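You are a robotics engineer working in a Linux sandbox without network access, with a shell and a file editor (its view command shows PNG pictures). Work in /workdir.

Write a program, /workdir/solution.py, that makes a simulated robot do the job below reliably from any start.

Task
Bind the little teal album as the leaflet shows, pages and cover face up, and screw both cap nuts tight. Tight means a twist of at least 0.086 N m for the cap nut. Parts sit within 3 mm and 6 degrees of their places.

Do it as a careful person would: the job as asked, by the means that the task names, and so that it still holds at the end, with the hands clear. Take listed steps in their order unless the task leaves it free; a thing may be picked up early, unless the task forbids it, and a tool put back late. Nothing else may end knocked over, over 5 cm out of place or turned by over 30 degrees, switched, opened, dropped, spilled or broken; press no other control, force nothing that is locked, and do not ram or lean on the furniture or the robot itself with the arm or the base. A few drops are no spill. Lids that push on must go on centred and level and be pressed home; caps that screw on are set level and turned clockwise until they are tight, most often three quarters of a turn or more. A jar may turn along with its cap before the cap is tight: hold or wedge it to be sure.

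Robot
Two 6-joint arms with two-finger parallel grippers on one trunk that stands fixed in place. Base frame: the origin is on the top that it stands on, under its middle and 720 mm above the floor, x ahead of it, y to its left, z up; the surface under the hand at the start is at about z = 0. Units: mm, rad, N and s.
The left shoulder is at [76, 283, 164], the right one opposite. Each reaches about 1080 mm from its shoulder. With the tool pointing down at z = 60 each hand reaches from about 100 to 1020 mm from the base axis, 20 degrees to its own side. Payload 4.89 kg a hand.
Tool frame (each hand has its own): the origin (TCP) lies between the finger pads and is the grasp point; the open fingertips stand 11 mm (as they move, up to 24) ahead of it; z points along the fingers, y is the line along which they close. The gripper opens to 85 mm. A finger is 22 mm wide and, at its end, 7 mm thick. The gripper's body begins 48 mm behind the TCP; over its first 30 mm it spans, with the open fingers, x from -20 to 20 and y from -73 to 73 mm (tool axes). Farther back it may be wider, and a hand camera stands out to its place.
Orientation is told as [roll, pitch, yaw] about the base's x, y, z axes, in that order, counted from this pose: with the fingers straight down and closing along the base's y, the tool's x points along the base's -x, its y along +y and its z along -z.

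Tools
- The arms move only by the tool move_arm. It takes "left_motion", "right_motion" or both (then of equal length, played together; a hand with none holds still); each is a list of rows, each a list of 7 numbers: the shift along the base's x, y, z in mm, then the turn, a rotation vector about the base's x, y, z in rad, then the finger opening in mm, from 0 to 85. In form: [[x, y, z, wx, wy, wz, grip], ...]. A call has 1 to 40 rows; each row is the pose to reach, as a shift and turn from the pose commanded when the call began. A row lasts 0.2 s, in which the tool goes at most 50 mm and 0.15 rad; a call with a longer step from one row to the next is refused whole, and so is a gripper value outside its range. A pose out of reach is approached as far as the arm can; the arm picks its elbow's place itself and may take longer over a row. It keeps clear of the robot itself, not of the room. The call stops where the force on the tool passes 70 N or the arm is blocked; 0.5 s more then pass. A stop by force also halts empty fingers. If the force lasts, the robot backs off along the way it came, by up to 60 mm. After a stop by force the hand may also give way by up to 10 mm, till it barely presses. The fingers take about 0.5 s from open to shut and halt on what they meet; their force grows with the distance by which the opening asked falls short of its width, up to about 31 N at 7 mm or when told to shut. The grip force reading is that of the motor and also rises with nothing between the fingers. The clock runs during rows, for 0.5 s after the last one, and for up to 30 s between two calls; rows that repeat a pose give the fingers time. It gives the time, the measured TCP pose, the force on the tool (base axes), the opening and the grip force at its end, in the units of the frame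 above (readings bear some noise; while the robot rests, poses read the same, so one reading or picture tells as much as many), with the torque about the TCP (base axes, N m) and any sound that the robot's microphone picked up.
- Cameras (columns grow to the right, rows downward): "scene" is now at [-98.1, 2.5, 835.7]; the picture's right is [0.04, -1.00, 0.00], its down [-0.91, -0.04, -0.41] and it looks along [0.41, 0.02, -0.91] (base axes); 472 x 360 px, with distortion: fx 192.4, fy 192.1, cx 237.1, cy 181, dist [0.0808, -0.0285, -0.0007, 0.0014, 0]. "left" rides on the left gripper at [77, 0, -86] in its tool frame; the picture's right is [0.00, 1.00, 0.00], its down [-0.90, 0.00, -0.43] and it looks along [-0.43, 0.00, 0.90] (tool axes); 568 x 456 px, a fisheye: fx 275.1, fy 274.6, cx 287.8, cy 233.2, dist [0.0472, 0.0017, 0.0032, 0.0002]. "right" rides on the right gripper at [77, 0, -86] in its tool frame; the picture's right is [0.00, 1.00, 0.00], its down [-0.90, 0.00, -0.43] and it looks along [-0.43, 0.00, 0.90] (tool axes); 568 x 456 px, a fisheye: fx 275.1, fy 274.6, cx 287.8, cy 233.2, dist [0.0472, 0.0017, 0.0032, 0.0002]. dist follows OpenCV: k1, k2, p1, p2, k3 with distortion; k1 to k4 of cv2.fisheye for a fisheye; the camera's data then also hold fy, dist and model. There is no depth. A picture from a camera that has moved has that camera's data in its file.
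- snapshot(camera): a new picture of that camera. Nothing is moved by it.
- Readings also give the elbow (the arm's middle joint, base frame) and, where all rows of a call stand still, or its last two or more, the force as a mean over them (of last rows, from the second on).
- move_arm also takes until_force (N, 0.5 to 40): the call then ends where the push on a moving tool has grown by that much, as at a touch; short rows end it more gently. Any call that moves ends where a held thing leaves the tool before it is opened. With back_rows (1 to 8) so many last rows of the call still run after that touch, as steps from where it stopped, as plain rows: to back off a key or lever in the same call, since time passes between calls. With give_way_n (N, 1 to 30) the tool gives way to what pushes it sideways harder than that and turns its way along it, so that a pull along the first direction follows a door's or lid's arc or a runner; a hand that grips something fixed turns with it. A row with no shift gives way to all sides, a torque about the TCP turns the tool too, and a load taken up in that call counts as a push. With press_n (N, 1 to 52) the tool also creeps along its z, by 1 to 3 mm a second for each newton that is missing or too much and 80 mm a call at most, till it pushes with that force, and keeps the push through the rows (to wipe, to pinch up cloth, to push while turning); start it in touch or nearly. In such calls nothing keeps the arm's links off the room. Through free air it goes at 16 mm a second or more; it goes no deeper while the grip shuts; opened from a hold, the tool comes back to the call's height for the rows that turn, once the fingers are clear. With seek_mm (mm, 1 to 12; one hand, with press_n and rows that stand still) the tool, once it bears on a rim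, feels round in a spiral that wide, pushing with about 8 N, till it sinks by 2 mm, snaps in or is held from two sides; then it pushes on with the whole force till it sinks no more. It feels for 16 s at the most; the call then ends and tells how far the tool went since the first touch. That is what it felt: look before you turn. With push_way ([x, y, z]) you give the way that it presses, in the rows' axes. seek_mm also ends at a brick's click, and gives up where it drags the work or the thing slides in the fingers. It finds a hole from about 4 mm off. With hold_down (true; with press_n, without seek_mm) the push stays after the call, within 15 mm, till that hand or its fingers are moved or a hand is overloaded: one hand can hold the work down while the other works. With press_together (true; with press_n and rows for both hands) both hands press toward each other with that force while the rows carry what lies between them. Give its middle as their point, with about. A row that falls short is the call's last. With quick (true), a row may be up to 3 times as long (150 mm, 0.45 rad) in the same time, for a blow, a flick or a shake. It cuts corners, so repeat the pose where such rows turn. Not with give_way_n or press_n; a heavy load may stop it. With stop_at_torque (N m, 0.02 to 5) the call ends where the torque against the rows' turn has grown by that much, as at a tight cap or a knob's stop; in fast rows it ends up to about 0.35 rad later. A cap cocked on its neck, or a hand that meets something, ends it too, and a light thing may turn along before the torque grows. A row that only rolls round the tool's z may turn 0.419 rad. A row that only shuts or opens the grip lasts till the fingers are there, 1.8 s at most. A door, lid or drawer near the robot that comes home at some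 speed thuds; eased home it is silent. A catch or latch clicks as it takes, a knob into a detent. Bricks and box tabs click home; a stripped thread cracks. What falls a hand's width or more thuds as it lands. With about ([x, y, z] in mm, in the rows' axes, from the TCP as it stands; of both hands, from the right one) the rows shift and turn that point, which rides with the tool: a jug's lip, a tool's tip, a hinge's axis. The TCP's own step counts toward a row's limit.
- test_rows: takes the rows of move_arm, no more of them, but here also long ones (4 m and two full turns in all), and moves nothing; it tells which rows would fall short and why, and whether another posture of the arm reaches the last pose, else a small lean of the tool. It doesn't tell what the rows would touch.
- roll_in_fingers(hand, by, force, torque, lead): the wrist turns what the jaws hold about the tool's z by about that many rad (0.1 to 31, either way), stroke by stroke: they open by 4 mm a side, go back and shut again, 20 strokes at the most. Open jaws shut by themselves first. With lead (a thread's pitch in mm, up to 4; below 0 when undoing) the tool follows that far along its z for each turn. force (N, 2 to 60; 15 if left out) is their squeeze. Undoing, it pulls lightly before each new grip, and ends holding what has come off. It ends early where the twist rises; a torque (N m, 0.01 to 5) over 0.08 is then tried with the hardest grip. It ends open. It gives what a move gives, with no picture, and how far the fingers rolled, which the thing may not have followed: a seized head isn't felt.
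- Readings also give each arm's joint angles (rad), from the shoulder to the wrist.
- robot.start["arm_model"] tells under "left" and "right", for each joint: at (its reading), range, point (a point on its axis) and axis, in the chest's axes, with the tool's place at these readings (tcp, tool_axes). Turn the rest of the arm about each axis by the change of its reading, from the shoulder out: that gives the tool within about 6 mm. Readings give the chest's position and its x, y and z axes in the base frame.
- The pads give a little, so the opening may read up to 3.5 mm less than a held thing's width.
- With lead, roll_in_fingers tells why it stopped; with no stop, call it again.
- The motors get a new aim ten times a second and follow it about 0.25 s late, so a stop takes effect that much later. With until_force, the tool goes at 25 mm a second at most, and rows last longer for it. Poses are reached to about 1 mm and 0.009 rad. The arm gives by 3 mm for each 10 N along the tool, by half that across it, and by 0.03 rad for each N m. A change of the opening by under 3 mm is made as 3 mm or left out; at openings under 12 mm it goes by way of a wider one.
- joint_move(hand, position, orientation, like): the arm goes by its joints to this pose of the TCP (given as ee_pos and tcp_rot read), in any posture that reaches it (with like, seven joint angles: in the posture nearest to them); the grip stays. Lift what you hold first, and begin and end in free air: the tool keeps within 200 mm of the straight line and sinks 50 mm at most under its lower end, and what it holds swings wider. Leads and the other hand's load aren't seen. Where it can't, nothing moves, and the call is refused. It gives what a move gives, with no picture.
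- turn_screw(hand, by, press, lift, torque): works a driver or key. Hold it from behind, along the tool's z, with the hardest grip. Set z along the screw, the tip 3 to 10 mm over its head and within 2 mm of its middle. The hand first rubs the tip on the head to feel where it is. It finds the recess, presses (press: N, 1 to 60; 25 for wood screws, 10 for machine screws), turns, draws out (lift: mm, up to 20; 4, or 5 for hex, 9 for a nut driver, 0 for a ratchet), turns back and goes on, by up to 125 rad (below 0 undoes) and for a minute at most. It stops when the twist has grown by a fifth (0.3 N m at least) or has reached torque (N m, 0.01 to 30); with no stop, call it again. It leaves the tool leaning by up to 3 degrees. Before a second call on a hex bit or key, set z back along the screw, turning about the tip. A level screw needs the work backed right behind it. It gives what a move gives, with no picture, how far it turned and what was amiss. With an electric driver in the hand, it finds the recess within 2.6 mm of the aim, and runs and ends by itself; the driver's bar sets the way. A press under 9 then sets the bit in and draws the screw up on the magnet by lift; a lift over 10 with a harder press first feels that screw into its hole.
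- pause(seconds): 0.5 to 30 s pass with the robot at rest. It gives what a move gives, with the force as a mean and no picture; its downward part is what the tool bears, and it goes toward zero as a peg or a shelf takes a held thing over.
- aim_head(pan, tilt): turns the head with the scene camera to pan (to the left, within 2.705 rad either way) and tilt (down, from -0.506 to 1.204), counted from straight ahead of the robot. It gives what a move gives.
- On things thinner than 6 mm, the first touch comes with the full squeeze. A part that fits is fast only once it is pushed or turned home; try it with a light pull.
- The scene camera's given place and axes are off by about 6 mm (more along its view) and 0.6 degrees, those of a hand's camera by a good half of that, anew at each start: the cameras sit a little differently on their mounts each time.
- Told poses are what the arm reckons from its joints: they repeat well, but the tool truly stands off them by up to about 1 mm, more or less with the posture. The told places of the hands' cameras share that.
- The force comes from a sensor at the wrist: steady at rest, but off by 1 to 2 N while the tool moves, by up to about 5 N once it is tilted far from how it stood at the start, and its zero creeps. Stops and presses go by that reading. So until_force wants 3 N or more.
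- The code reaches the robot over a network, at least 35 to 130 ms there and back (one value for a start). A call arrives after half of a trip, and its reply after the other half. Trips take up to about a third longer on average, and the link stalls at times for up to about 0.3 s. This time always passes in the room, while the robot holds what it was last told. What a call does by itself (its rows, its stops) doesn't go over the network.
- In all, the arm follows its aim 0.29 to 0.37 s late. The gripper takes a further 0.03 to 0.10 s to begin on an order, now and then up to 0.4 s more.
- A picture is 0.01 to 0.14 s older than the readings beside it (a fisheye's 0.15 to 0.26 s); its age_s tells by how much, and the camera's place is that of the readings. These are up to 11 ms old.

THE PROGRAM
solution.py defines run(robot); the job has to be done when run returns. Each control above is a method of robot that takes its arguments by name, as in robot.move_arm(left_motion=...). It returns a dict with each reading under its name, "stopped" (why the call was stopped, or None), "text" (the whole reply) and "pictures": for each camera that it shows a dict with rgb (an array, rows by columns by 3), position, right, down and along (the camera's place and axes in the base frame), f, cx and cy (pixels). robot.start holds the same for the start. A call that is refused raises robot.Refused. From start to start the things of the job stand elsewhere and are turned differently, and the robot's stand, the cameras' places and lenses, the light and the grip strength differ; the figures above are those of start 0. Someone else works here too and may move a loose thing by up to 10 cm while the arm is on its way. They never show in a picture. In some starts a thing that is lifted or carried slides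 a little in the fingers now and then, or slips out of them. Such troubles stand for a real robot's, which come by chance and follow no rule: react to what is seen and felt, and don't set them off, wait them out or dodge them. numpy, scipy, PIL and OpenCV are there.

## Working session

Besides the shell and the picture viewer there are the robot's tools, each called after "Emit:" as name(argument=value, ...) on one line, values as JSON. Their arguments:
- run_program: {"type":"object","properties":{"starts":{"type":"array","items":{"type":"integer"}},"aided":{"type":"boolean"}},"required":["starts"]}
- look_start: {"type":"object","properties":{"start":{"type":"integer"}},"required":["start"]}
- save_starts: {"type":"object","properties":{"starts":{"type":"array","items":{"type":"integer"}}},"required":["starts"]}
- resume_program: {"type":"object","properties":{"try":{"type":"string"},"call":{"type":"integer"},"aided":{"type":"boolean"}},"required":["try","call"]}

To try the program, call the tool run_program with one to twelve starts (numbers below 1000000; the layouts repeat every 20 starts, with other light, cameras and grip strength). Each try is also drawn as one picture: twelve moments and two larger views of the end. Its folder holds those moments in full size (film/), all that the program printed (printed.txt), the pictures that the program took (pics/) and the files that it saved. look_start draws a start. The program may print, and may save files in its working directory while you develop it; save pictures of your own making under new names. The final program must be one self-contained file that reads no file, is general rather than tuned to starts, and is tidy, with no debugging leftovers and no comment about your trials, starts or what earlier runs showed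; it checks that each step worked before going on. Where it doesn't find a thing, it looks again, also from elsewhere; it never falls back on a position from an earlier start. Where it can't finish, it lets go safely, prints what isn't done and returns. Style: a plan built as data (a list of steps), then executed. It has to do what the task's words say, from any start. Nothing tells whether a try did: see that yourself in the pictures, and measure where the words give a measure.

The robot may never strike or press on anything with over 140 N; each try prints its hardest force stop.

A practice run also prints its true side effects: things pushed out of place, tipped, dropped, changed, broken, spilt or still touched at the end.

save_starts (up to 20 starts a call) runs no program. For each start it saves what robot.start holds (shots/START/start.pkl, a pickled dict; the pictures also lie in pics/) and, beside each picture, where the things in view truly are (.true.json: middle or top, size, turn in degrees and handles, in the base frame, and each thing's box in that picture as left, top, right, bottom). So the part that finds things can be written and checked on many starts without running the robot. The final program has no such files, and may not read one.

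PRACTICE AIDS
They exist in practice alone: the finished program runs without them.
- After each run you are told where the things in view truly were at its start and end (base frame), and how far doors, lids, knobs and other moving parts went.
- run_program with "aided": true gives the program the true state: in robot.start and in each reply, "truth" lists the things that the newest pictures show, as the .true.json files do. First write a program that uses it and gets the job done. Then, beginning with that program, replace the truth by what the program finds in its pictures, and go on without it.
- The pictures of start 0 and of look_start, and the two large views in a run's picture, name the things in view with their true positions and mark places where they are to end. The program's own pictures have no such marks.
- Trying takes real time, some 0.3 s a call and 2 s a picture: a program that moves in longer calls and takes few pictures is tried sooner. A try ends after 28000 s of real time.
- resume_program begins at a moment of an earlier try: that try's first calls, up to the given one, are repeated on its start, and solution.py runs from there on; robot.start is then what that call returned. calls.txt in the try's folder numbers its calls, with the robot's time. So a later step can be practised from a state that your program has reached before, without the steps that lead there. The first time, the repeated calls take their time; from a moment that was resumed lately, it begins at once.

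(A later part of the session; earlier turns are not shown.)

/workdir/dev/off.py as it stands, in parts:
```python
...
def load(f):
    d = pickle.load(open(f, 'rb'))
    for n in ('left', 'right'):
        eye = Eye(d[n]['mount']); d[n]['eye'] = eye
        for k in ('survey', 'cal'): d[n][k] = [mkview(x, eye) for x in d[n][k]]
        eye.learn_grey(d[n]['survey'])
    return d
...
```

```bash
cd /workdir && cat build.sh dev/hook.py dev/drop.py dev/noroll.py dev/flip.py dev/t21.py dev/t22.py dev/sm.sh dev/lg.sh dev/sub.py dev/off.py dev/st.py dev/res.py
```

```text
#!/bin/bash
# build.sh dev | final
cd /workdir
if [ "$1" = final ]; then cat src/*.py | grep -v '#DEV$' > solution.py; else cat src/*.py dev/hook.py > solution.py; fi
python3 -c "import ast;ast.parse(open('solution.py').read())" && wc -l solution.py


# ---- development hook
import pickle as _pickle, time as _time, traceback as _tb
_LOG = open('log.txt', 'w'); _META = []; _T = {}
def note(*a):
    np.set_printoptions(precision=2, suppress=True, linewidth=250)
    print(f'[{len(_META)}]', *a, file=_LOG); _LOG.flush()
def desc(p): return f"{p[:3,3].round(2)} hd {np.degrees(heading_of(p)):.2f} lean {np.degrees(lean_to(p[:3,2] * np.sign(p[2,2])))[:2].round(1)}"
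_look = Hand.look
def _hook_look(self):
    v = _look(self)
    _META.append(dict(hand=self.name, eye=v.eye, **{k: x for k, x in v.__dict__.items() if k not in ('eye', 'rgb')}))
    return v
Hand.look = _hook_look
def _dump(extra=None):
    out = [{k: x for k, x in m.items() if k != 'eye'} for m in _META]
    eyes = {m['hand']: dict(m['eye'].__dict__) for m in _META}
    _pickle.dump(dict(views=out, eyes=eyes, extra=extra), open('meta.pkl', 'wb'))
_KINDS = {k.name: k for k in (BACK, FRONT, YELLOW, PINK, CREAM, SPACER, NUT)}
_JOB = []; _STATES = []
_bench_init = Bench.__init__
def _hook_bench(self, board, leaflet, wanted):
    _bench_init(self, board, leaflet, wanted); self._leaflet_pose = leaflet
Bench.__init__ = _hook_bench
def _pp(p): return p and (p.kind.name, p.pose, p.score, p.failures)
def _up(t): return t and Part(_KINDS[t[0]], *t[1:])
def checkpoint(tag):
    job = _JOB[0]; b = job.bench
    if b is None: return
    st = dict(tag=tag, time=max(h.reply['time'] for h in job.hands), step=_T.get('step', 0), busy=job.busy and job.busy.name,
              hands=[dict(bias=h.bias, aim=h.aim, grip=h.grip, eye=dict(h.eye.__dict__), jig=h.jig, load=_pp(h.load)) for h in job.hands],
              board=b.board, leaflet=b._leaflet_pose, bound=[_pp(p) for p in b.bound], loose=[_pp(p) for p in b.loose])
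    _STATES.append(_pickle.dumps(st)); _pickle.dump(_STATES, open('states.pkl', 'wb'))
    _dump()
    print(f'   <cp {len(_STATES) - 1} t={st["time"]}>', file=_LOG)
_job_init = Job.__init__
RESUME = None
def _hook_job(self, robot, wanted):
    if RESUME and not all(n in robot.start.get('pictures', {}) for n in ('left', 'right')):
        robot.start['pictures'] = {n: dict(position=[0, 0, 0], right=[1, 0, 0], down=[0, 1, 0], along=[0, 0, 1]) for n in ('left', 'right')}
    _job_init(self, robot, wanted); _JOB.append(self)
    if RESUME:
        st = _pickle.loads(RESUME[min(RESUME, key=lambda t: abs(t - robot.start['time']))])
        for h, d in zip(self.hands, st['hands']):
            h.bias, h.aim, h.grip, h.jig, h.load = d['bias'], d['aim'], d['grip'], d['jig'], _up(d['load']); h.eye.__dict__.update(d['eye'])
            if h.name == st['busy']: self.busy = h
        self.bench = Bench(st['board'], st['leaflet'], wanted)
        for t in st['bound']: self.bench.bind(_up(t))
        self.bench.loose = [_up(t) for t in st['loose']]
        del PLAN[:st['step']]; _T['step'] = st['step'] - 1
        Job.board_stays = lambda self: True
        if st['tag'] == 'mishap': self.tidy_hand()
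Job.__init__ = _hook_job
_note = note
def note(*a):
    _note(*a)
    if a[0] == '=====':
        _T['step'] = _T.get('step', -1) + 1; checkpoint('step')
    elif a[0] == 'MISHAP': checkpoint('mishap')
_run = run
def run(robot):
    try:
        _run(robot)
    except Exception:
        note(_tb.format_exc()); print(_tb.format_exc()[-600:])
    finally:
        _dump()

_carry = Job.carry_to_album
_DROPS = {}
def _drop_carry(self, hand, place):
    rng = _T.setdefault('rng', np.random.default_rng(int(abs(self.robot.start['left_ee_pos'][0]) * 10 + self.robot.start['pictures']['left']['f'] * 1000)))
    step = _T['step']; _DROPS[step] = _DROPS.get(step, 0) + 1
    if _DROPS[step] > 1:
        return _carry(self, hand, place)
    goal = hand.jig @ place @ inverse(hand.load.pose)
    way = self.route(hand, goal)
    poses = hand.path(way, 8.0)
    near = [i for i, p in enumerate(poses) if np.linalg.norm((p - goal)[:2, 3]) < 120]
    i = rng.choice(near) if rng.random() < 0.6 else rng.integers(len(poses))
    spot = poses[i]
    if rng.random() < 0.6:
        for _ in range(20):
            other = frame(spot[:3, 3] + (*rng.uniform(-45, 45, 2), 0), turn(UP * rng.uniform(-0.5, 0.5)) @ spot[:3, :3])
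            if self.bench.allows(hand, other, spare=4) and self.route(hand, other):
                spot = other; break
    self.travel(hand, spot)
    note('DROP', hand.load.kind.name, desc(inverse(hand.jig) @ spot @ hand.load.pose))
    hand.set_grip(hand.load.kind.width + 10)
    raise Mishap('dropped on purpose')
Job.carry_to_album = _drop_carry
_thread = Job.thread
def _posts_first(self, kind):
    if kind in (YELLOW, FRONT) and _DROPS.get(_T['step'], 0) == 0:
        hand = self.use(self.hand_for(self.locate(kind).middle)); jig = hand.jig; self.find_posts(hand); hand.jig = jig
    return _thread(self, kind)
for _i, (_n, _f, _a) in enumerate(PLAN):
    if _f is _thread: PLAN[_i] = (_n, _posts_first, _a)
def _no_tighten(self, hand, nut):
    if hand.load: self.let_go(hand, 8.0)
    self.bench.loose.remove(nut); self.bench.bind(nut)
Job.tighten = _no_tighten

def _flip(self):
    b = self.bench
    nut = self.locate(NUT); hand = self.take(nut)
    rng = _T.setdefault('rng', np.random.default_rng(int(abs(self.robot.start['left_ee_pos'][0]) * 10 + self.robot.start['pictures']['left']['f'] * 1000)))
    obstacles = b.obstacles()
    for place in b.free_places(hand, NUT, hand.aim):
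        spot = place[:3, 3] - UP * 12; yaw = heading_of(place) + rng.uniform(-0.8, 0.8)
        poses = swing(spot, yaw, -0.62, 1.25)
        if all(b.allows(hand, p, 26.0, 4.0) and all(box.distance(hand.hull(shifted(p, -8 * UP), 26.0)).min() > 4 for box in obstacles) for p in poses) \
                and self.route(hand, swing(spot, yaw, 0, 0)[0], *swing(spot, yaw, 0, 1.25), *poses[::-1]):
            break
    else: raise Mishap('no place')
    up = swing(spot, yaw, 0, 0)[0]
    note('PLACE', spot, np.degrees(yaw))
    self.travel(hand, up); hand.load = None
    def looks(tag, turns):
        hand.move(shifted(hand.aim, UP * 30), step=8.0)
        for t in turns: self.look_at(hand, spot + 12 * UP, yaw + t)
        self.look_at(hand, spot + (*rng.uniform(-70, 70, 2), 12), yaw + rng.uniform(-2, 2), 170)
        note('LOOKED', tag, spot, yaw)
        self.travel(hand, shifted(up, UP * 15), grip=26.0); hand.move(up, step=5.0)
    hand.move(*swing(spot, yaw, 0, 1.25)); hand.feel(shifted(hand.aim, UP * -11)); hand.set_grip(26.0)
    hand.move(*swing(spot, yaw, 1.25, 0))
    looks('side', (0, 0.8, np.pi / 2, np.pi, -np.pi / 2))
    self.quarter_turn(hand, spot, yaw, 0.95); hand.move(*swing(spot, yaw, 0.95, 0))
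    looks('upturned', (0, np.pi / 2))
    self.quarter_turn(hand, spot, yaw, 0.95); self.quarter_turn(hand, spot, yaw, 0.72); hand.move(*swing(spot, yaw, 0.72, 0))
    looks('upright', (0, np.pi / 2))
    hand.move(shifted(hand.aim, UP * 30), step=8.0)
    b.bound.append(Part(NUT, place)); b.wanted[NUT] -= 1
PLAN[1:-1] = [('flip', _flip, ()), ('flip', _flip, ())]
TRIES = 2
from off import *
import re
def samples():
    for s in (60,61,62,63,64,65):
        V,_=load_run(f'/workdir/runs/040_start{s}')
        for l in open(f'/workdir/runs/040_start{s}/log.txt'):
            m=re.match(r'\[(\d+)\] LOOKED (\w+) \[(.*?)\] (\S+)',l)
            if m:
                n=6 if m[2]=='side' else 3; i=int(m[1])
                yield s,m[2],np.array(m[3].split(),float),float(m[4]),V[i-n:i]
if __name__=='__main__':
    ims=[]
    for s,tag,spot,yaw,vs in samples():
        for v in vs:
            c=v.project(spot+8*UP).round().astype(int); im=np.clip(v.rgb,0,255).astype(np.uint8)[...,::-1]
            im=cv2.copyMakeBorder(im,40,40,40,40,0)[c[1]+8:c[1]+72,c[0]+8:c[0]+72]
            im=cv2.resize(im,(112,112),interpolation=cv2.INTER_CUBIC); cv2.putText(im,f'{s} {tag[:4]}',(2,10),0,0.35,(255,255,255),1); ims.append(im)
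        if s==62 and tag=='side' and 0: pass
    sheet(ims,12,'/workdir/m.png')
from t21 import *
import dataclasses
TOP=dataclasses.replace(NUT,bevels=(0.3,3.0))
def hole(pose,views):
    out=[]
    for v in views:
        t=tint_of(v.colours(placed(pose,np.vstack([6*ring(12),1.2*ring(4)]))),v.grey)
        out.append((np.median(t[:12,2])-np.median(t[12:,2]), np.ptp(np.percentile(t[:12,2],(15,85)))))
    return np.array(out)
def test(tag,guess,vs):
    up=measured(NUT,guess,vs,(9,7,5,3,2)); fu=fit_outline(NUT,guess,vs,(9,7,5,3,2))
    f=fit_outline(TOP,guess,vs,(9,7,5,3,2))
    S=[]
    for a in np.arange(12)*np.pi/6:
        p=level(up.middle*(1,1,0)+UP*(guess[2,3]-3),a)@frame((6,0,0),turn((0,np.pi/2,0)))
        g=fit_outline(TOP,p,vs,(7,5,3,2)); S.append((g.support,np.degrees(a),placed(g.pose,(0,0,-6))))
    s=max(S,key=lambda x:x[0])
    print(f'{tag:22s} up {up.score:.2f}/{fu.support:.2f} z{up.middle[2]:.1f} | turned {f.support:.2f} z{f.pose[2,3]:.1f} hole {hole(f.pose,vs).ravel()} | side {s[0]:.2f} {s[1]:.0f} z{s[2][2]:.1f}')
if __name__=='__main__':
  for s,tag,spot,yaw,vs in samples():
    c=[p for p in find(NUT,vs[:1]) if np.linalg.norm(p.middle-spot)<40]
    h=min(hints_in(vs[0],NUT),key=lambda h:np.linalg.norm(h.middle-spot))
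    g=frame((*h.middle[:2],18))
    print(s,tag,f'yaw {np.degrees(yaw)%180:.0f} find',[round(p.score,2) for p in c], 'far',[round(p.score,2) for p in find(NUT,vs[-1:]) if np.linalg.norm(p.middle-spot)<40])
    test('  two',g,[vs[0],vs[2 if tag=='side' else 1]])
    if tag=='side': test('  one',g,vs[1:2])
#!/bin/bash
# sm.sh NNN : summary of a batch
for r in /workdir/runs/$1_*; do echo "== $(basename $r) $(grep -c '' $r/log.txt) lines; $(tail -1 $r/printed.txt | cut -c1-60)"; grep -E "MISHAP|Traceback|Error|in the way|drag|DROP|found|\] posts|\] nut \[" $r/log.txt | sed -E 's/ +/ /g; s/; the commanded pose.*//; s/was stopped: stopped in//; s/hd -?0.00 lean \[[^]]*\]//; s/([0-9]\.[0-9]{2})[0-9]+/\1/g' | cut -c1-130; done
#!/bin/bash
# lg.sh run [from-pattern] : compact log
f=/workdir/runs/$1/log.txt
if [ -n "$2" ]; then sed -n "/$2/,\$p" $f; else cat $f; fi | sed -E 's/ +/ /g; s/\[ /[/g; s/ \]/]/g; s/stopped in row ([0-9]+) \((left|right) hand\): the force on the tool changed by as mu?c?h? /TOUCH /' | cut -c1-${3:-190}
def sub(f,a,b):
    f='/workdir/src/'+{'g':'10_geometry','v':'20_vision','f':'30_finding','h':'40_hand','b':'50_bench','j':'60_job'}.get(f,f)+'.py'
    s=open(f).read(); assert s.count(a)==1,(f,a,s.count(a)); open(f,'w').write(s.replace(a,b))
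def between(f,a,z,b):
    """replace from the start of a up to (not including) z"""
    f='/workdir/src/'+{'g':'10_geometry','v':'20_vision','f':'30_finding','h':'40_hand','b':'50_bench','j':'60_job'}.get(f,f)+'.py'
    s=open(f).read(); assert s.count(a)==1,(f,a,s.count(a)); i=s.index(a); k=s.index(z,i+len(a)) if z else len(s)
    open(f,'w').write(s[:i]+b+s[k:])
"""offline helpers"""
import pickle, glob, sys, time, types
import numpy as np, cv2
src = ''.join(open(f).read() for f in sorted(glob.glob('/workdir/src/*.py')))
mod = types.ModuleType('sol'); sys.modules['sol'] = mod
exec(compile(src, 'sol', 'exec'), mod.__dict__)
globals().update({k: v for k, v in mod.__dict__.items() if not k.startswith('__')})
np.set_printoptions(precision=2, suppress=True, linewidth=200)
def mkview(d, eye):
    v = View.__new__(View); v.__dict__.update(d); v.rgb = v.rgb.astype(np.float32); v.eye = eye
    return v
def load(f):
    d = pickle.load(open(f, 'rb'))
    for n in ('left', 'right'):
        eye = Eye(d[n]['mount']); d[n]['eye'] = eye
        for k in ('survey', 'cal'): d[n][k] = [mkview(x, eye) for x in d[n][k]]
        eye.learn_grey(d[n]['survey'])
    return d
def draw(view, parts=(), scale=1, hide=False, crop=None, screens=()):
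    im = np.clip(view.rgb, 0, 255).astype(np.uint8)[..., ::-1].copy()
    im = cv2.resize(im, None, fx=scale, fy=scale, interpolation=cv2.INTER_CUBIC)
    allp = []
    for kind, pose in parts:
        p = outline(kind, pose, view)[0]; s = view.sees(p, screens)
        for q, ok in zip((view.project(p) + 0.5) * scale - 0.5, s):
            if abs(q).max() < 1e4: cv2.circle(im, tuple(int(x * 16) for x in q), 12, (0, 0, 255) if ok else (255, 0, 0), -1, cv2.LINE_AA, 4); allp.append(q)
    if hide:
        for b in view.gripper():
            c = placed(b.pose, grid((-1, 1), (-1, 1), (-1, 1)) * b.half)
            for i in range(8):
                for j in range(i):
                    if bin(i ^ j).count('1') == 1:
                        q = view.project(np.linspace(c[i], c[j], 12)) * scale
                        cv2.polylines(im, [q.astype(np.int32)], False, (0, 255, 0), 1)
    if crop and allp:
        c = np.median(allp, 0).astype(int); w, h = crop
        x0 = int(np.clip(c[0] - w // 2, 0, im.shape[1] - w)); y0 = int(np.clip(c[1] - h // 2, 0, im.shape[0] - h))
        im = im[y0:y0 + h, x0:x0 + w]
    return im[::-1, ::-1] if False else im
def sheet(ims, cols, out):
    H = max(i.shape[0] for i in ims); W = max(i.shape[1] for i in ims)
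    M = np.zeros(((len(ims) + cols - 1) // cols * H, cols * W, 3), np.uint8)
    for k, i in enumerate(ims): M[k // cols * H:k // cols * H + i.shape[0], k % cols * W:k % cols * W + i.shape[1]] = i
    cv2.imwrite(out, M)
def desc(p): return f"{p[:3,3]} hd {np.degrees(heading_of(p)):.2f} lean {np.degrees(lean_to(p[:3,2]))[:2]}"
def load_run(folder):
    d = pickle.load(open(folder + '/meta.pkl', 'rb'))
    eyes = {}
    for n, e in d['eyes'].items():
        eyes[n] = Eye(e['mount']); eyes[n].__dict__.update(e)
    files = sorted((f for f in glob.glob(folder + '/pics/*.png') if not f.split('/')[-1].startswith('000_') and 'scene' not in f), key=lambda f: int(f.split('/')[-1].split('_')[0]))
    V = []; files = files[len(files) - len(d['views']):]
    for x, f in zip(d['views'], files):
        x = dict(x); x['rgb'] = cv2.imread(f)[..., ::-1]; x.pop('grey', None)
        v = mkview(x, eyes[x['hand']]); v.file = f; V.append(v)
    return V, d['extra']
NAMES={BACK:'back cover',FRONT:'front cover',YELLOW:'yellow album page',PINK:'pink album page',CREAM:'cream album page',SPACER:'spacer strip',NUT:'cap nut'}
from off import *
mod.note=lambda *a:None; mod.desc=desc
KINDS={k.name:k for k in (BACK,FRONT,YELLOW,PINK,CREAM,SPACER,NUT)}
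def mkhand(n):
    h=Hand.__new__(Hand); h.name=n; h.side=1 if n=='left' else -1; h.base=np.array([60,420*h.side]); h.grip=85.; h.shoulder_height=163.9; h.load=None
    return h
def state(run,cp):
    st=pickle.loads(pickle.load(open(f'/workdir/runs/{run}/states.pkl','rb'))[cp])
    up=lambda t: Part(KINDS[t[0]],*t[1:])
    B=Bench(st['board'],st['leaflet'],[YELLOW,SPACER,PINK,SPACER,CREAM,FRONT,NUT,NUT])
    for t in st['bound']: B.bind(up(t))
    B.loose=[up(t) for t in st['loose']]
    return B,[mkhand('left'),mkhand('right')],st
"""res.py run:cp [run:cp ...] [extra.py] : build solution.py to resume at those checkpoints; prints the call numbers"""
import sys, pickle, subprocess
subprocess.run(['/workdir/build.sh', 'dev'], stdout=subprocess.DEVNULL)
states, extra = {}, ''
for a in sys.argv[1:]:
    if a.endswith('.py'): extra += '\n' + open(a).read(); continue
    run, cp = a.split(':')
    raw = pickle.load(open(f'/workdir/runs/{run}/states.pkl', 'rb'))[int(cp)]; st = pickle.loads(raw)
    states[st['time']] = raw
    L = [l.split() for l in open(f'/workdir/runs/{run}/calls.txt')]
    best = min(abs(float(l[1]) - st['time']) for l in L)
    print(run, st['tag'], st['step'], st['time'], [' '.join(l) for l in L if abs(float(l[1]) - st['time']) < best + 0.25])
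s = open('/workdir/solution.py').read().replace('RESUME = None', f'RESUME = {states!r}')
open('/workdir/solution.py', 'w').write(s + extra)
```

```bash
cd /workdir && dev/lg.sh 039_start79 | grep -n -E "=====|MISHAP|lay down|found|gone|gripped|in hand|inspect|DROP" | tail -40 | cut -c1-170; ls runs/039_start79/pics | wc -l; cat dev/pv.py; du -sh runs; df -h /workdir | tail -1
```

```text
39:[29] in hand [-36.11 -0.33 -18.78] hd 0.27 lean [0.1 0.2] 0.88 was [-35.62 0. -19.13] hd 0.36 lean [0.1 0.1] opening 13.9
40:[29] DROP spacer strip [155.93 119.75 58.11] hd 169.57 lean [-0. -0.1]
41:[29] MISHAP dropped on purpose
44:[31] found spacer strip [418.86 -221.98 18.72] hd -100.02 lean [3. 35.9] 0.93
45:[33] inspect spacer strip [419.73 -221.75 18.31] hd -100.00 lean [4.1 44.6] 0.84
50:[34] gripped opening 2.9 force 16.6 [0.3, -0.2, 0.0] short -0.37
51:[35] in hand [0.18 0.16 -13.81] hd -179.89 lean [44.4 0.] 0.17 was [0.18 0. -13.75] hd 179.98 lean [44.4 -0.1] opening 2.9
52:[35] MISHAP the spacer strip sits askew in the fingers
55:[36] lay down spacer strip [385.7 -246.21 9.1] hd -0.07 lean [0. 0.] on edge True
59:[38] inspect spacer strip [386.51 -251.63 9.1] hd -0.30 lean [0. -0.] 1.0
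64:[39] gripped opening 13.9 force 22.2 [0.0, 0.5, 0.1] short -0.12
65:[40] in hand [-0.83 -0.07 -21.5] hd -0.35 lean [-0.2 -9.5] 0.92 was [-0.32 0. -23.05] hd -0.01 lean [0. -9.2] opening 13.9
67:[42] in hand [-0.66 -0.04 -21.49] hd -0.38 lean [-0.2 -9.4] 0.89 was [-0.83 -0.07 -21.5] hd -0.35 lean [-0.2 -9.5] opening 13.9
68:[43] in hand [-0.7 -0.16 -21.57] hd -0.26 lean [-0.2 -9.5] 0.89 was [-0.66 -0.04 -21.49] hd -0.38 lean [-0.2 -9.4] opening 13.9
70:[44] in hand [-0.61 -0.15 -21.67] hd -0.25 lean [-0.2 -9.6] 0.83 was [-0.7 -0.16 -21.57] hd -0.26 lean [-0.2 -9.5] opening 13.9
73:[45] in hand [-0.82 -0.23 -21.57] hd -0.22 lean [-0.2 -9.6] 0.77 was [-0.61 -0.15 -21.67] hd -0.25 lean [-0.2 -9.6] opening 13.9
76:[46] ===== thread the pink page onto the posts
78:[47] inspect pink page [393.16 297.96 16.22] hd 102.32 lean [5.7 -0.7] 0.97
83:[48] gripped opening 55.7 force 21.3 [0.0, 0.6, -0.3] short 0.11
84:[49] in hand [-0.45 -0.15 -15.26] hd 179.93 lean [-0.2 0.2] 0.94 was [-0.33 0. -15.42] hd -179.76 lean [-0.1 0.] opening 55.7
85:[49] DROP pink page [-105.49 39.43 59.42] hd -55.54 lean [-1.5 -0.8]
86:[49] MISHAP dropped on purpose
90:[51] found pink page [340.37 40.52 18.08] hd -144.96 lean [-7.5 -10.] 0.93
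91:[52] inspect pink page [339.86 40.14 17.67] hd -145.08 lean [-7. -9.8] 0.92
96:[53] gripped opening 55.7 force 20.7 [-0.6, 0.2, -0.5] short 0.5
97:[54] in hand [8.73 -0.13 -24.41] hd -179.71 lean [-0.2 20.5] 0.82 was [8.01 0. -24.15] hd 179.92 lean [0.2 20.7] opening 55.7
99:[56] in hand [8.86 -0.13 -24.53] hd -179.67 lean [-0.2 20.5] 0.89 was [8.73 -0.13 -24.41] hd -179.71 lean [-0.2 20.5] opening 55.7
100:[57] in hand [8.85 -0.19 -24.43] hd -179.76 lean [-0.3 20.4] 0.86 was [8.86 -0.13 -24.53] hd -179.67 lean [-0.2 20.5] opening 55.7
103:[58] in hand [8.82 -0.18 -24.21] hd -179.75 lean [-0.1 20.] 0.81 was [8.85 -0.19 -24.43] hd -179.76 lean [-0.3 20.4] opening 55.7
106:[59] ===== thread the spacer strip onto the posts
109:[61] inspect spacer strip [306.06 156.67 13.42] hd 63.41 lean [24.8 49.8] 0.62
114:[62] gripped opening 2.9 force 17.1 [0.1, 0.3, 0.0] short -0.26
115:[63] in hand [-16.63 0.02 -16.63] hd 0.04 lean [55.8 0.] 0.28 was [-15.97 0. -16.61] hd -0.06 lean [55.8 -0.1] opening 2.9
116:[63] MISHAP the spacer strip sits askew in the fingers
119:[64] lay down spacer strip [311.27 193.88 9.1] hd -0.07 lean [0. 0.] on edge True
122:[65] gone spacer strip [311.27 193.88 9.1] hd -0.07 lean [0. 0.] 0.0
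123:[65] MISHAP the spacer strip is no longer where it was
128:[86] MISHAP no spacer strip is to be seen
131:[107] MISHAP no spacer strip is to be seen
134:[128] MISHAP no spacer strip is to be seen
276
"""pv.py run scale cols idx... : montage of the program's pictures by log index (1-based)"""
import sys, glob, cv2, numpy as np
run=sys.argv[1]; sc=float(sys.argv[2]); cols=int(sys.argv[3])
files = sorted((f for f in glob.glob(f'/workdir/runs/{run}/pics/*.png') if not f.split('/')[-1].startswith('000_') and 'scene' not in f), key=lambda f: int(f.split('/')[-1].split('_')[0]))
import pickle, os
if os.path.exists(f'/workdir/runs/{run}/meta.pkl'):
    n=len(pickle.load(open(f'/workdir/runs/{run}/meta.pkl','rb'))['views']); files=files[len(files)-n:]
crop=None; idx=[]
for a in sys.argv[4:]:
    if ',' in a: crop=[int(x) for x in a.split(',')]
    else: idx.append(int(a))
ims=[]
for i in idx:
    im=cv2.imread(files[i-1])
    if crop: im=im[crop[1]:crop[3],crop[0]:crop[2]]
    im=cv2.resize(im,None,fx=sc,fy=sc,interpolation=cv2.INTER_CUBIC if sc>=1 else cv2.INTER_AREA)
    cv2.putText(im,f'{i} '+files[i-1].split('/')[-1][:-4],(5,15),0,0.5,(0,255,255),1)
    ims.append(im)
H=max(i.shape[0] for i in ims); W=max(i.shape[1] for i in ims)
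rows=(len(ims)+cols-1)//cols
M=np.zeros((rows*H,cols*W,3),np.uint8)
for k,i in enumerate(ims):
    M[k//cols*H:k//cols*H+i.shape[0],k%cols*W:k%cols*W+i.shape[1]]=i
cv2.imwrite('/workdir/m.png',M)
3.8G	runs
/dev/vda        252G  5.3G   76G   7% /
```

```bash
cd /workdir && dev/lg.sh 039_start77 | grep -n -E "=====|MISHAP|lay down|found|gone|shifted|inspect|DROP" | tail -60 | head -30 | cut -c1-170
```

```text
232:[120] MISHAP the cap nut had to be stood level first
235:[121] lay down cap nut [249.58 -185.8 17.9] hd -90.08 lean [0. 0.] on edge False
238:[123] inspect cap nut [248.42 -188.05 17.9] hd -90.08 lean [0. -0.] 0.86
245:[125] DROP cap nut [61.81 1.99 53.49] hd 108.45 lean [0. 0.3]
246:[125] MISHAP dropped on purpose
251:[131] found cap nut [307.05 -124.56 18.88] hd -0.00 lean [-0. -0.] 0.98
252:[133] gone cap nut [307.05 -124.56 18.88] hd -0.00 lean [-0. -0.] 0.07
253:[133] found cap nut [312.47 -135.2 19.13] hd 0.00 lean [0. -0.] 0.79
254:[133] inspect cap nut [227.71 26.78 17.9] hd 0.00 lean [0. 0.] 0.83
270:[140] ===== screw the second cap nut tight
272:[141] gone cap nut [312.47 -135.2 19.13] hd 0.00 lean [0. -0.] 0.01
273:[141] found cap nut [299.92 -117.99 19.32] hd -0.00 lean [0. 0.] 0.74
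274:[141] MISHAP the cap nut is no longer where it was
277:[143] shifted cap nut [299.92 -117.99 19.32] hd -0.00 lean [0. 0.] to [301.09 -120.57 20.8] hd -0.00 lean [-0. 0.] 1.0
278:[144] gone cap nut [301.09 -120.57 20.8] hd -0.00 lean [-0. 0.] 0.12
279:[144] found cap nut [309.7 -127.99 19.26] hd 0.00 lean [-0. 0.] 0.95
280:[144] MISHAP the cap nut is no longer where it was
283:[146] shifted cap nut [309.7 -127.99 19.26] hd 0.00 lean [-0. 0.] to [299.89 -134.44 23.2] hd 0.00 lean [-0. 0.] 0.86
284:[147] gone cap nut [299.89 -134.44 23.2] hd 0.00 lean [-0. 0.] 0.12
285:[147] found cap nut [309.83 -126.21 18.81] hd 0.00 lean [-0. -0.] 0.88
286:[147] MISHAP the cap nut is no longer where it was
289:[149] gone cap nut [309.83 -126.21 18.81] hd 0.00 lean [-0. -0.] 0.0
290:[149] found cap nut [299.61 -137.18 18.15] hd 0.00 lean [0. -0.] 0.83
291:[149] MISHAP the cap nut is no longer where it was
294:[151] gone cap nut [299.61 -137.18 18.15] hd 0.00 lean [0. -0.] 0.0
295:[151] found cap nut [301.27 -117.72 19.3] hd -0.00 lean [-0. 0.] 0.81
296:[151] MISHAP the cap nut is no longer where it was
299:[153] gone cap nut [301.27 -117.72 19.3] hd -0.00 lean [-0. 0.] 0.0
300:[153] found cap nut [300.73 -138.8 17.49] hd 0.00 lean [0. -0.] 0.83
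301:[153] MISHAP the cap nut is no longer where it was
```

```bash
cd /workdir && mv runs/039_start79/meta.pkl runs/039_start79/meta.bak && python3 dev/pv.py 039_start79 0.9 3 62 63 65 66 67 68; mv runs/039_start79/meta.bak runs/039_start79/meta.pkl; ls runs/039_start79/pics | head -5; ls runs/039_start79/pics | tail -3; python3 -c "
import pickle;print(len(pickle.load(open('/workdir/runs/039_start79/meta.pkl','rb'))['views']))"; ls runs/039_start79/pics | grep -v json | grep -v scene | wc -l
```

```text
000_left.json
000_left.png
000_right.json
000_right.png
000_scene.json
495_left.png
498_left.json
498_left.png
137mv: cannot stat 'runs/039_start79/meta.pkl': No such file or directory
mv: cannot stat 'runs/039_start79/meta.bak': No such file or directory
Traceback (most recent call last):
  File "<string>", line 2, in <module>
    import pickle;print(len(pickle.load(open('/workdir/runs/039_start79/meta.pkl','rb'))['views']))
                                        ~~~~^^^^^^^^^^^^^^^^^^^^^^^^^^^^^^^^^^^^^^^^^^^
FileNotFoundError: [Errno 2] No such file or directory: '/workdir/runs/039_start79/meta.pkl'
```

View /workdir/m.png

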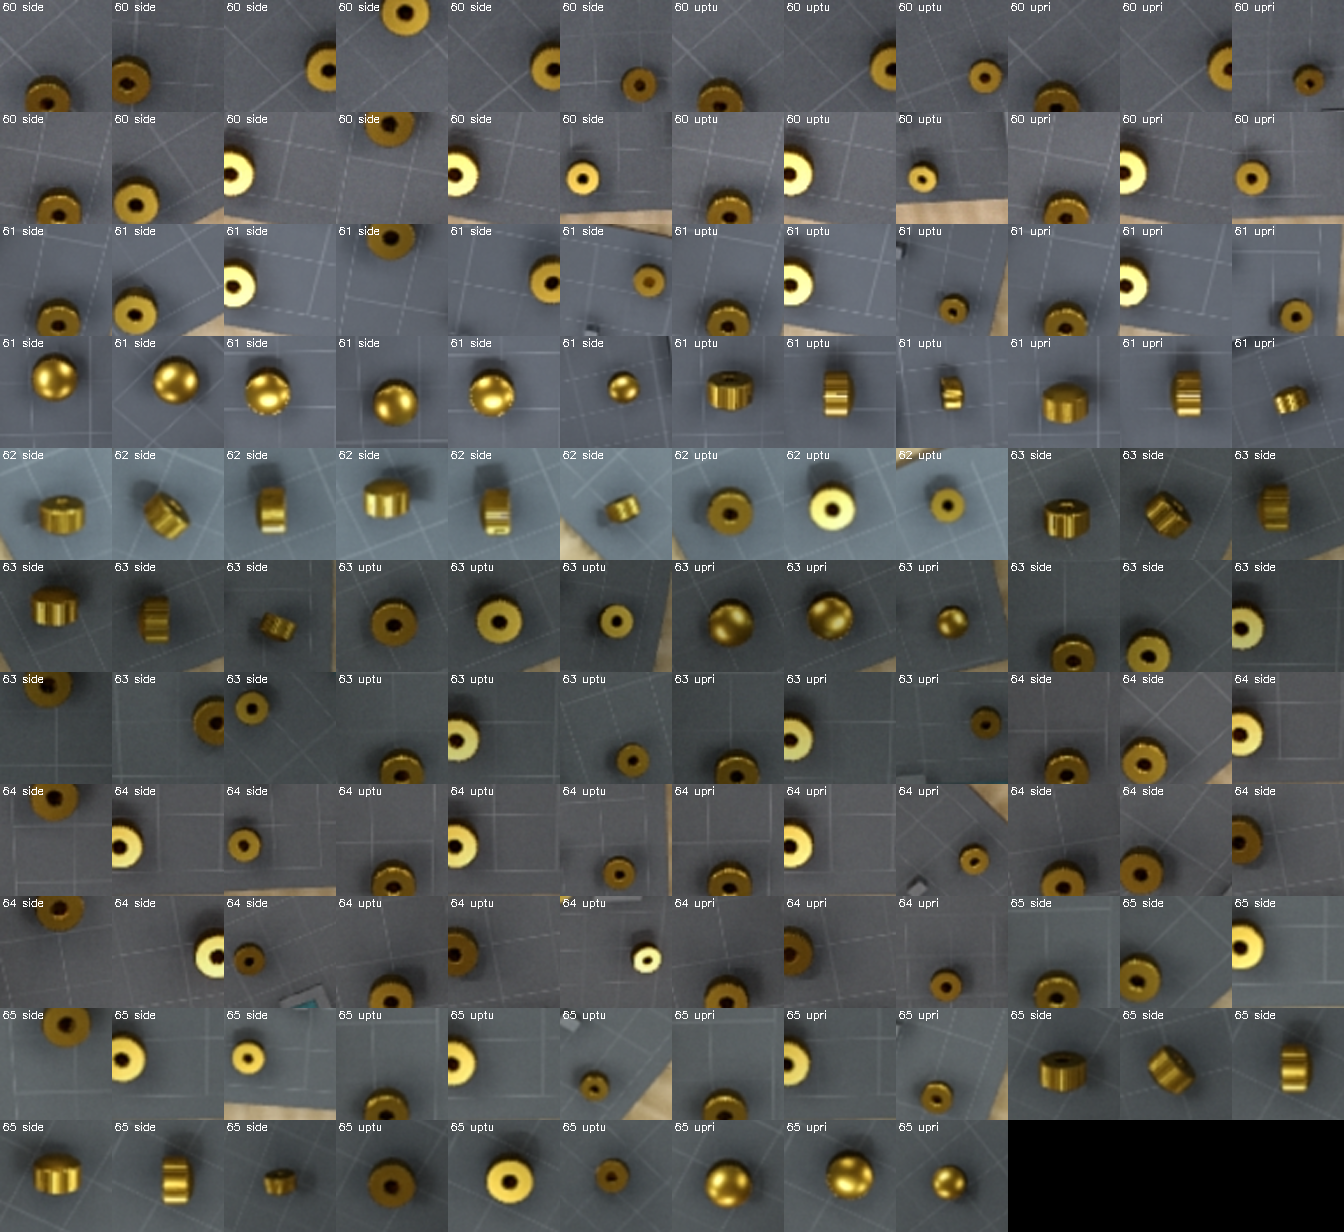

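```bash
cd /workdir && ls runs/039_start79; python3 dev/pv.py 039_start79 0.8 3 62 63 65 66 67 68
```

```text
calls.txt
film
film.png
log.txt
pics
printed.txt
solution.py
states.pkl
```

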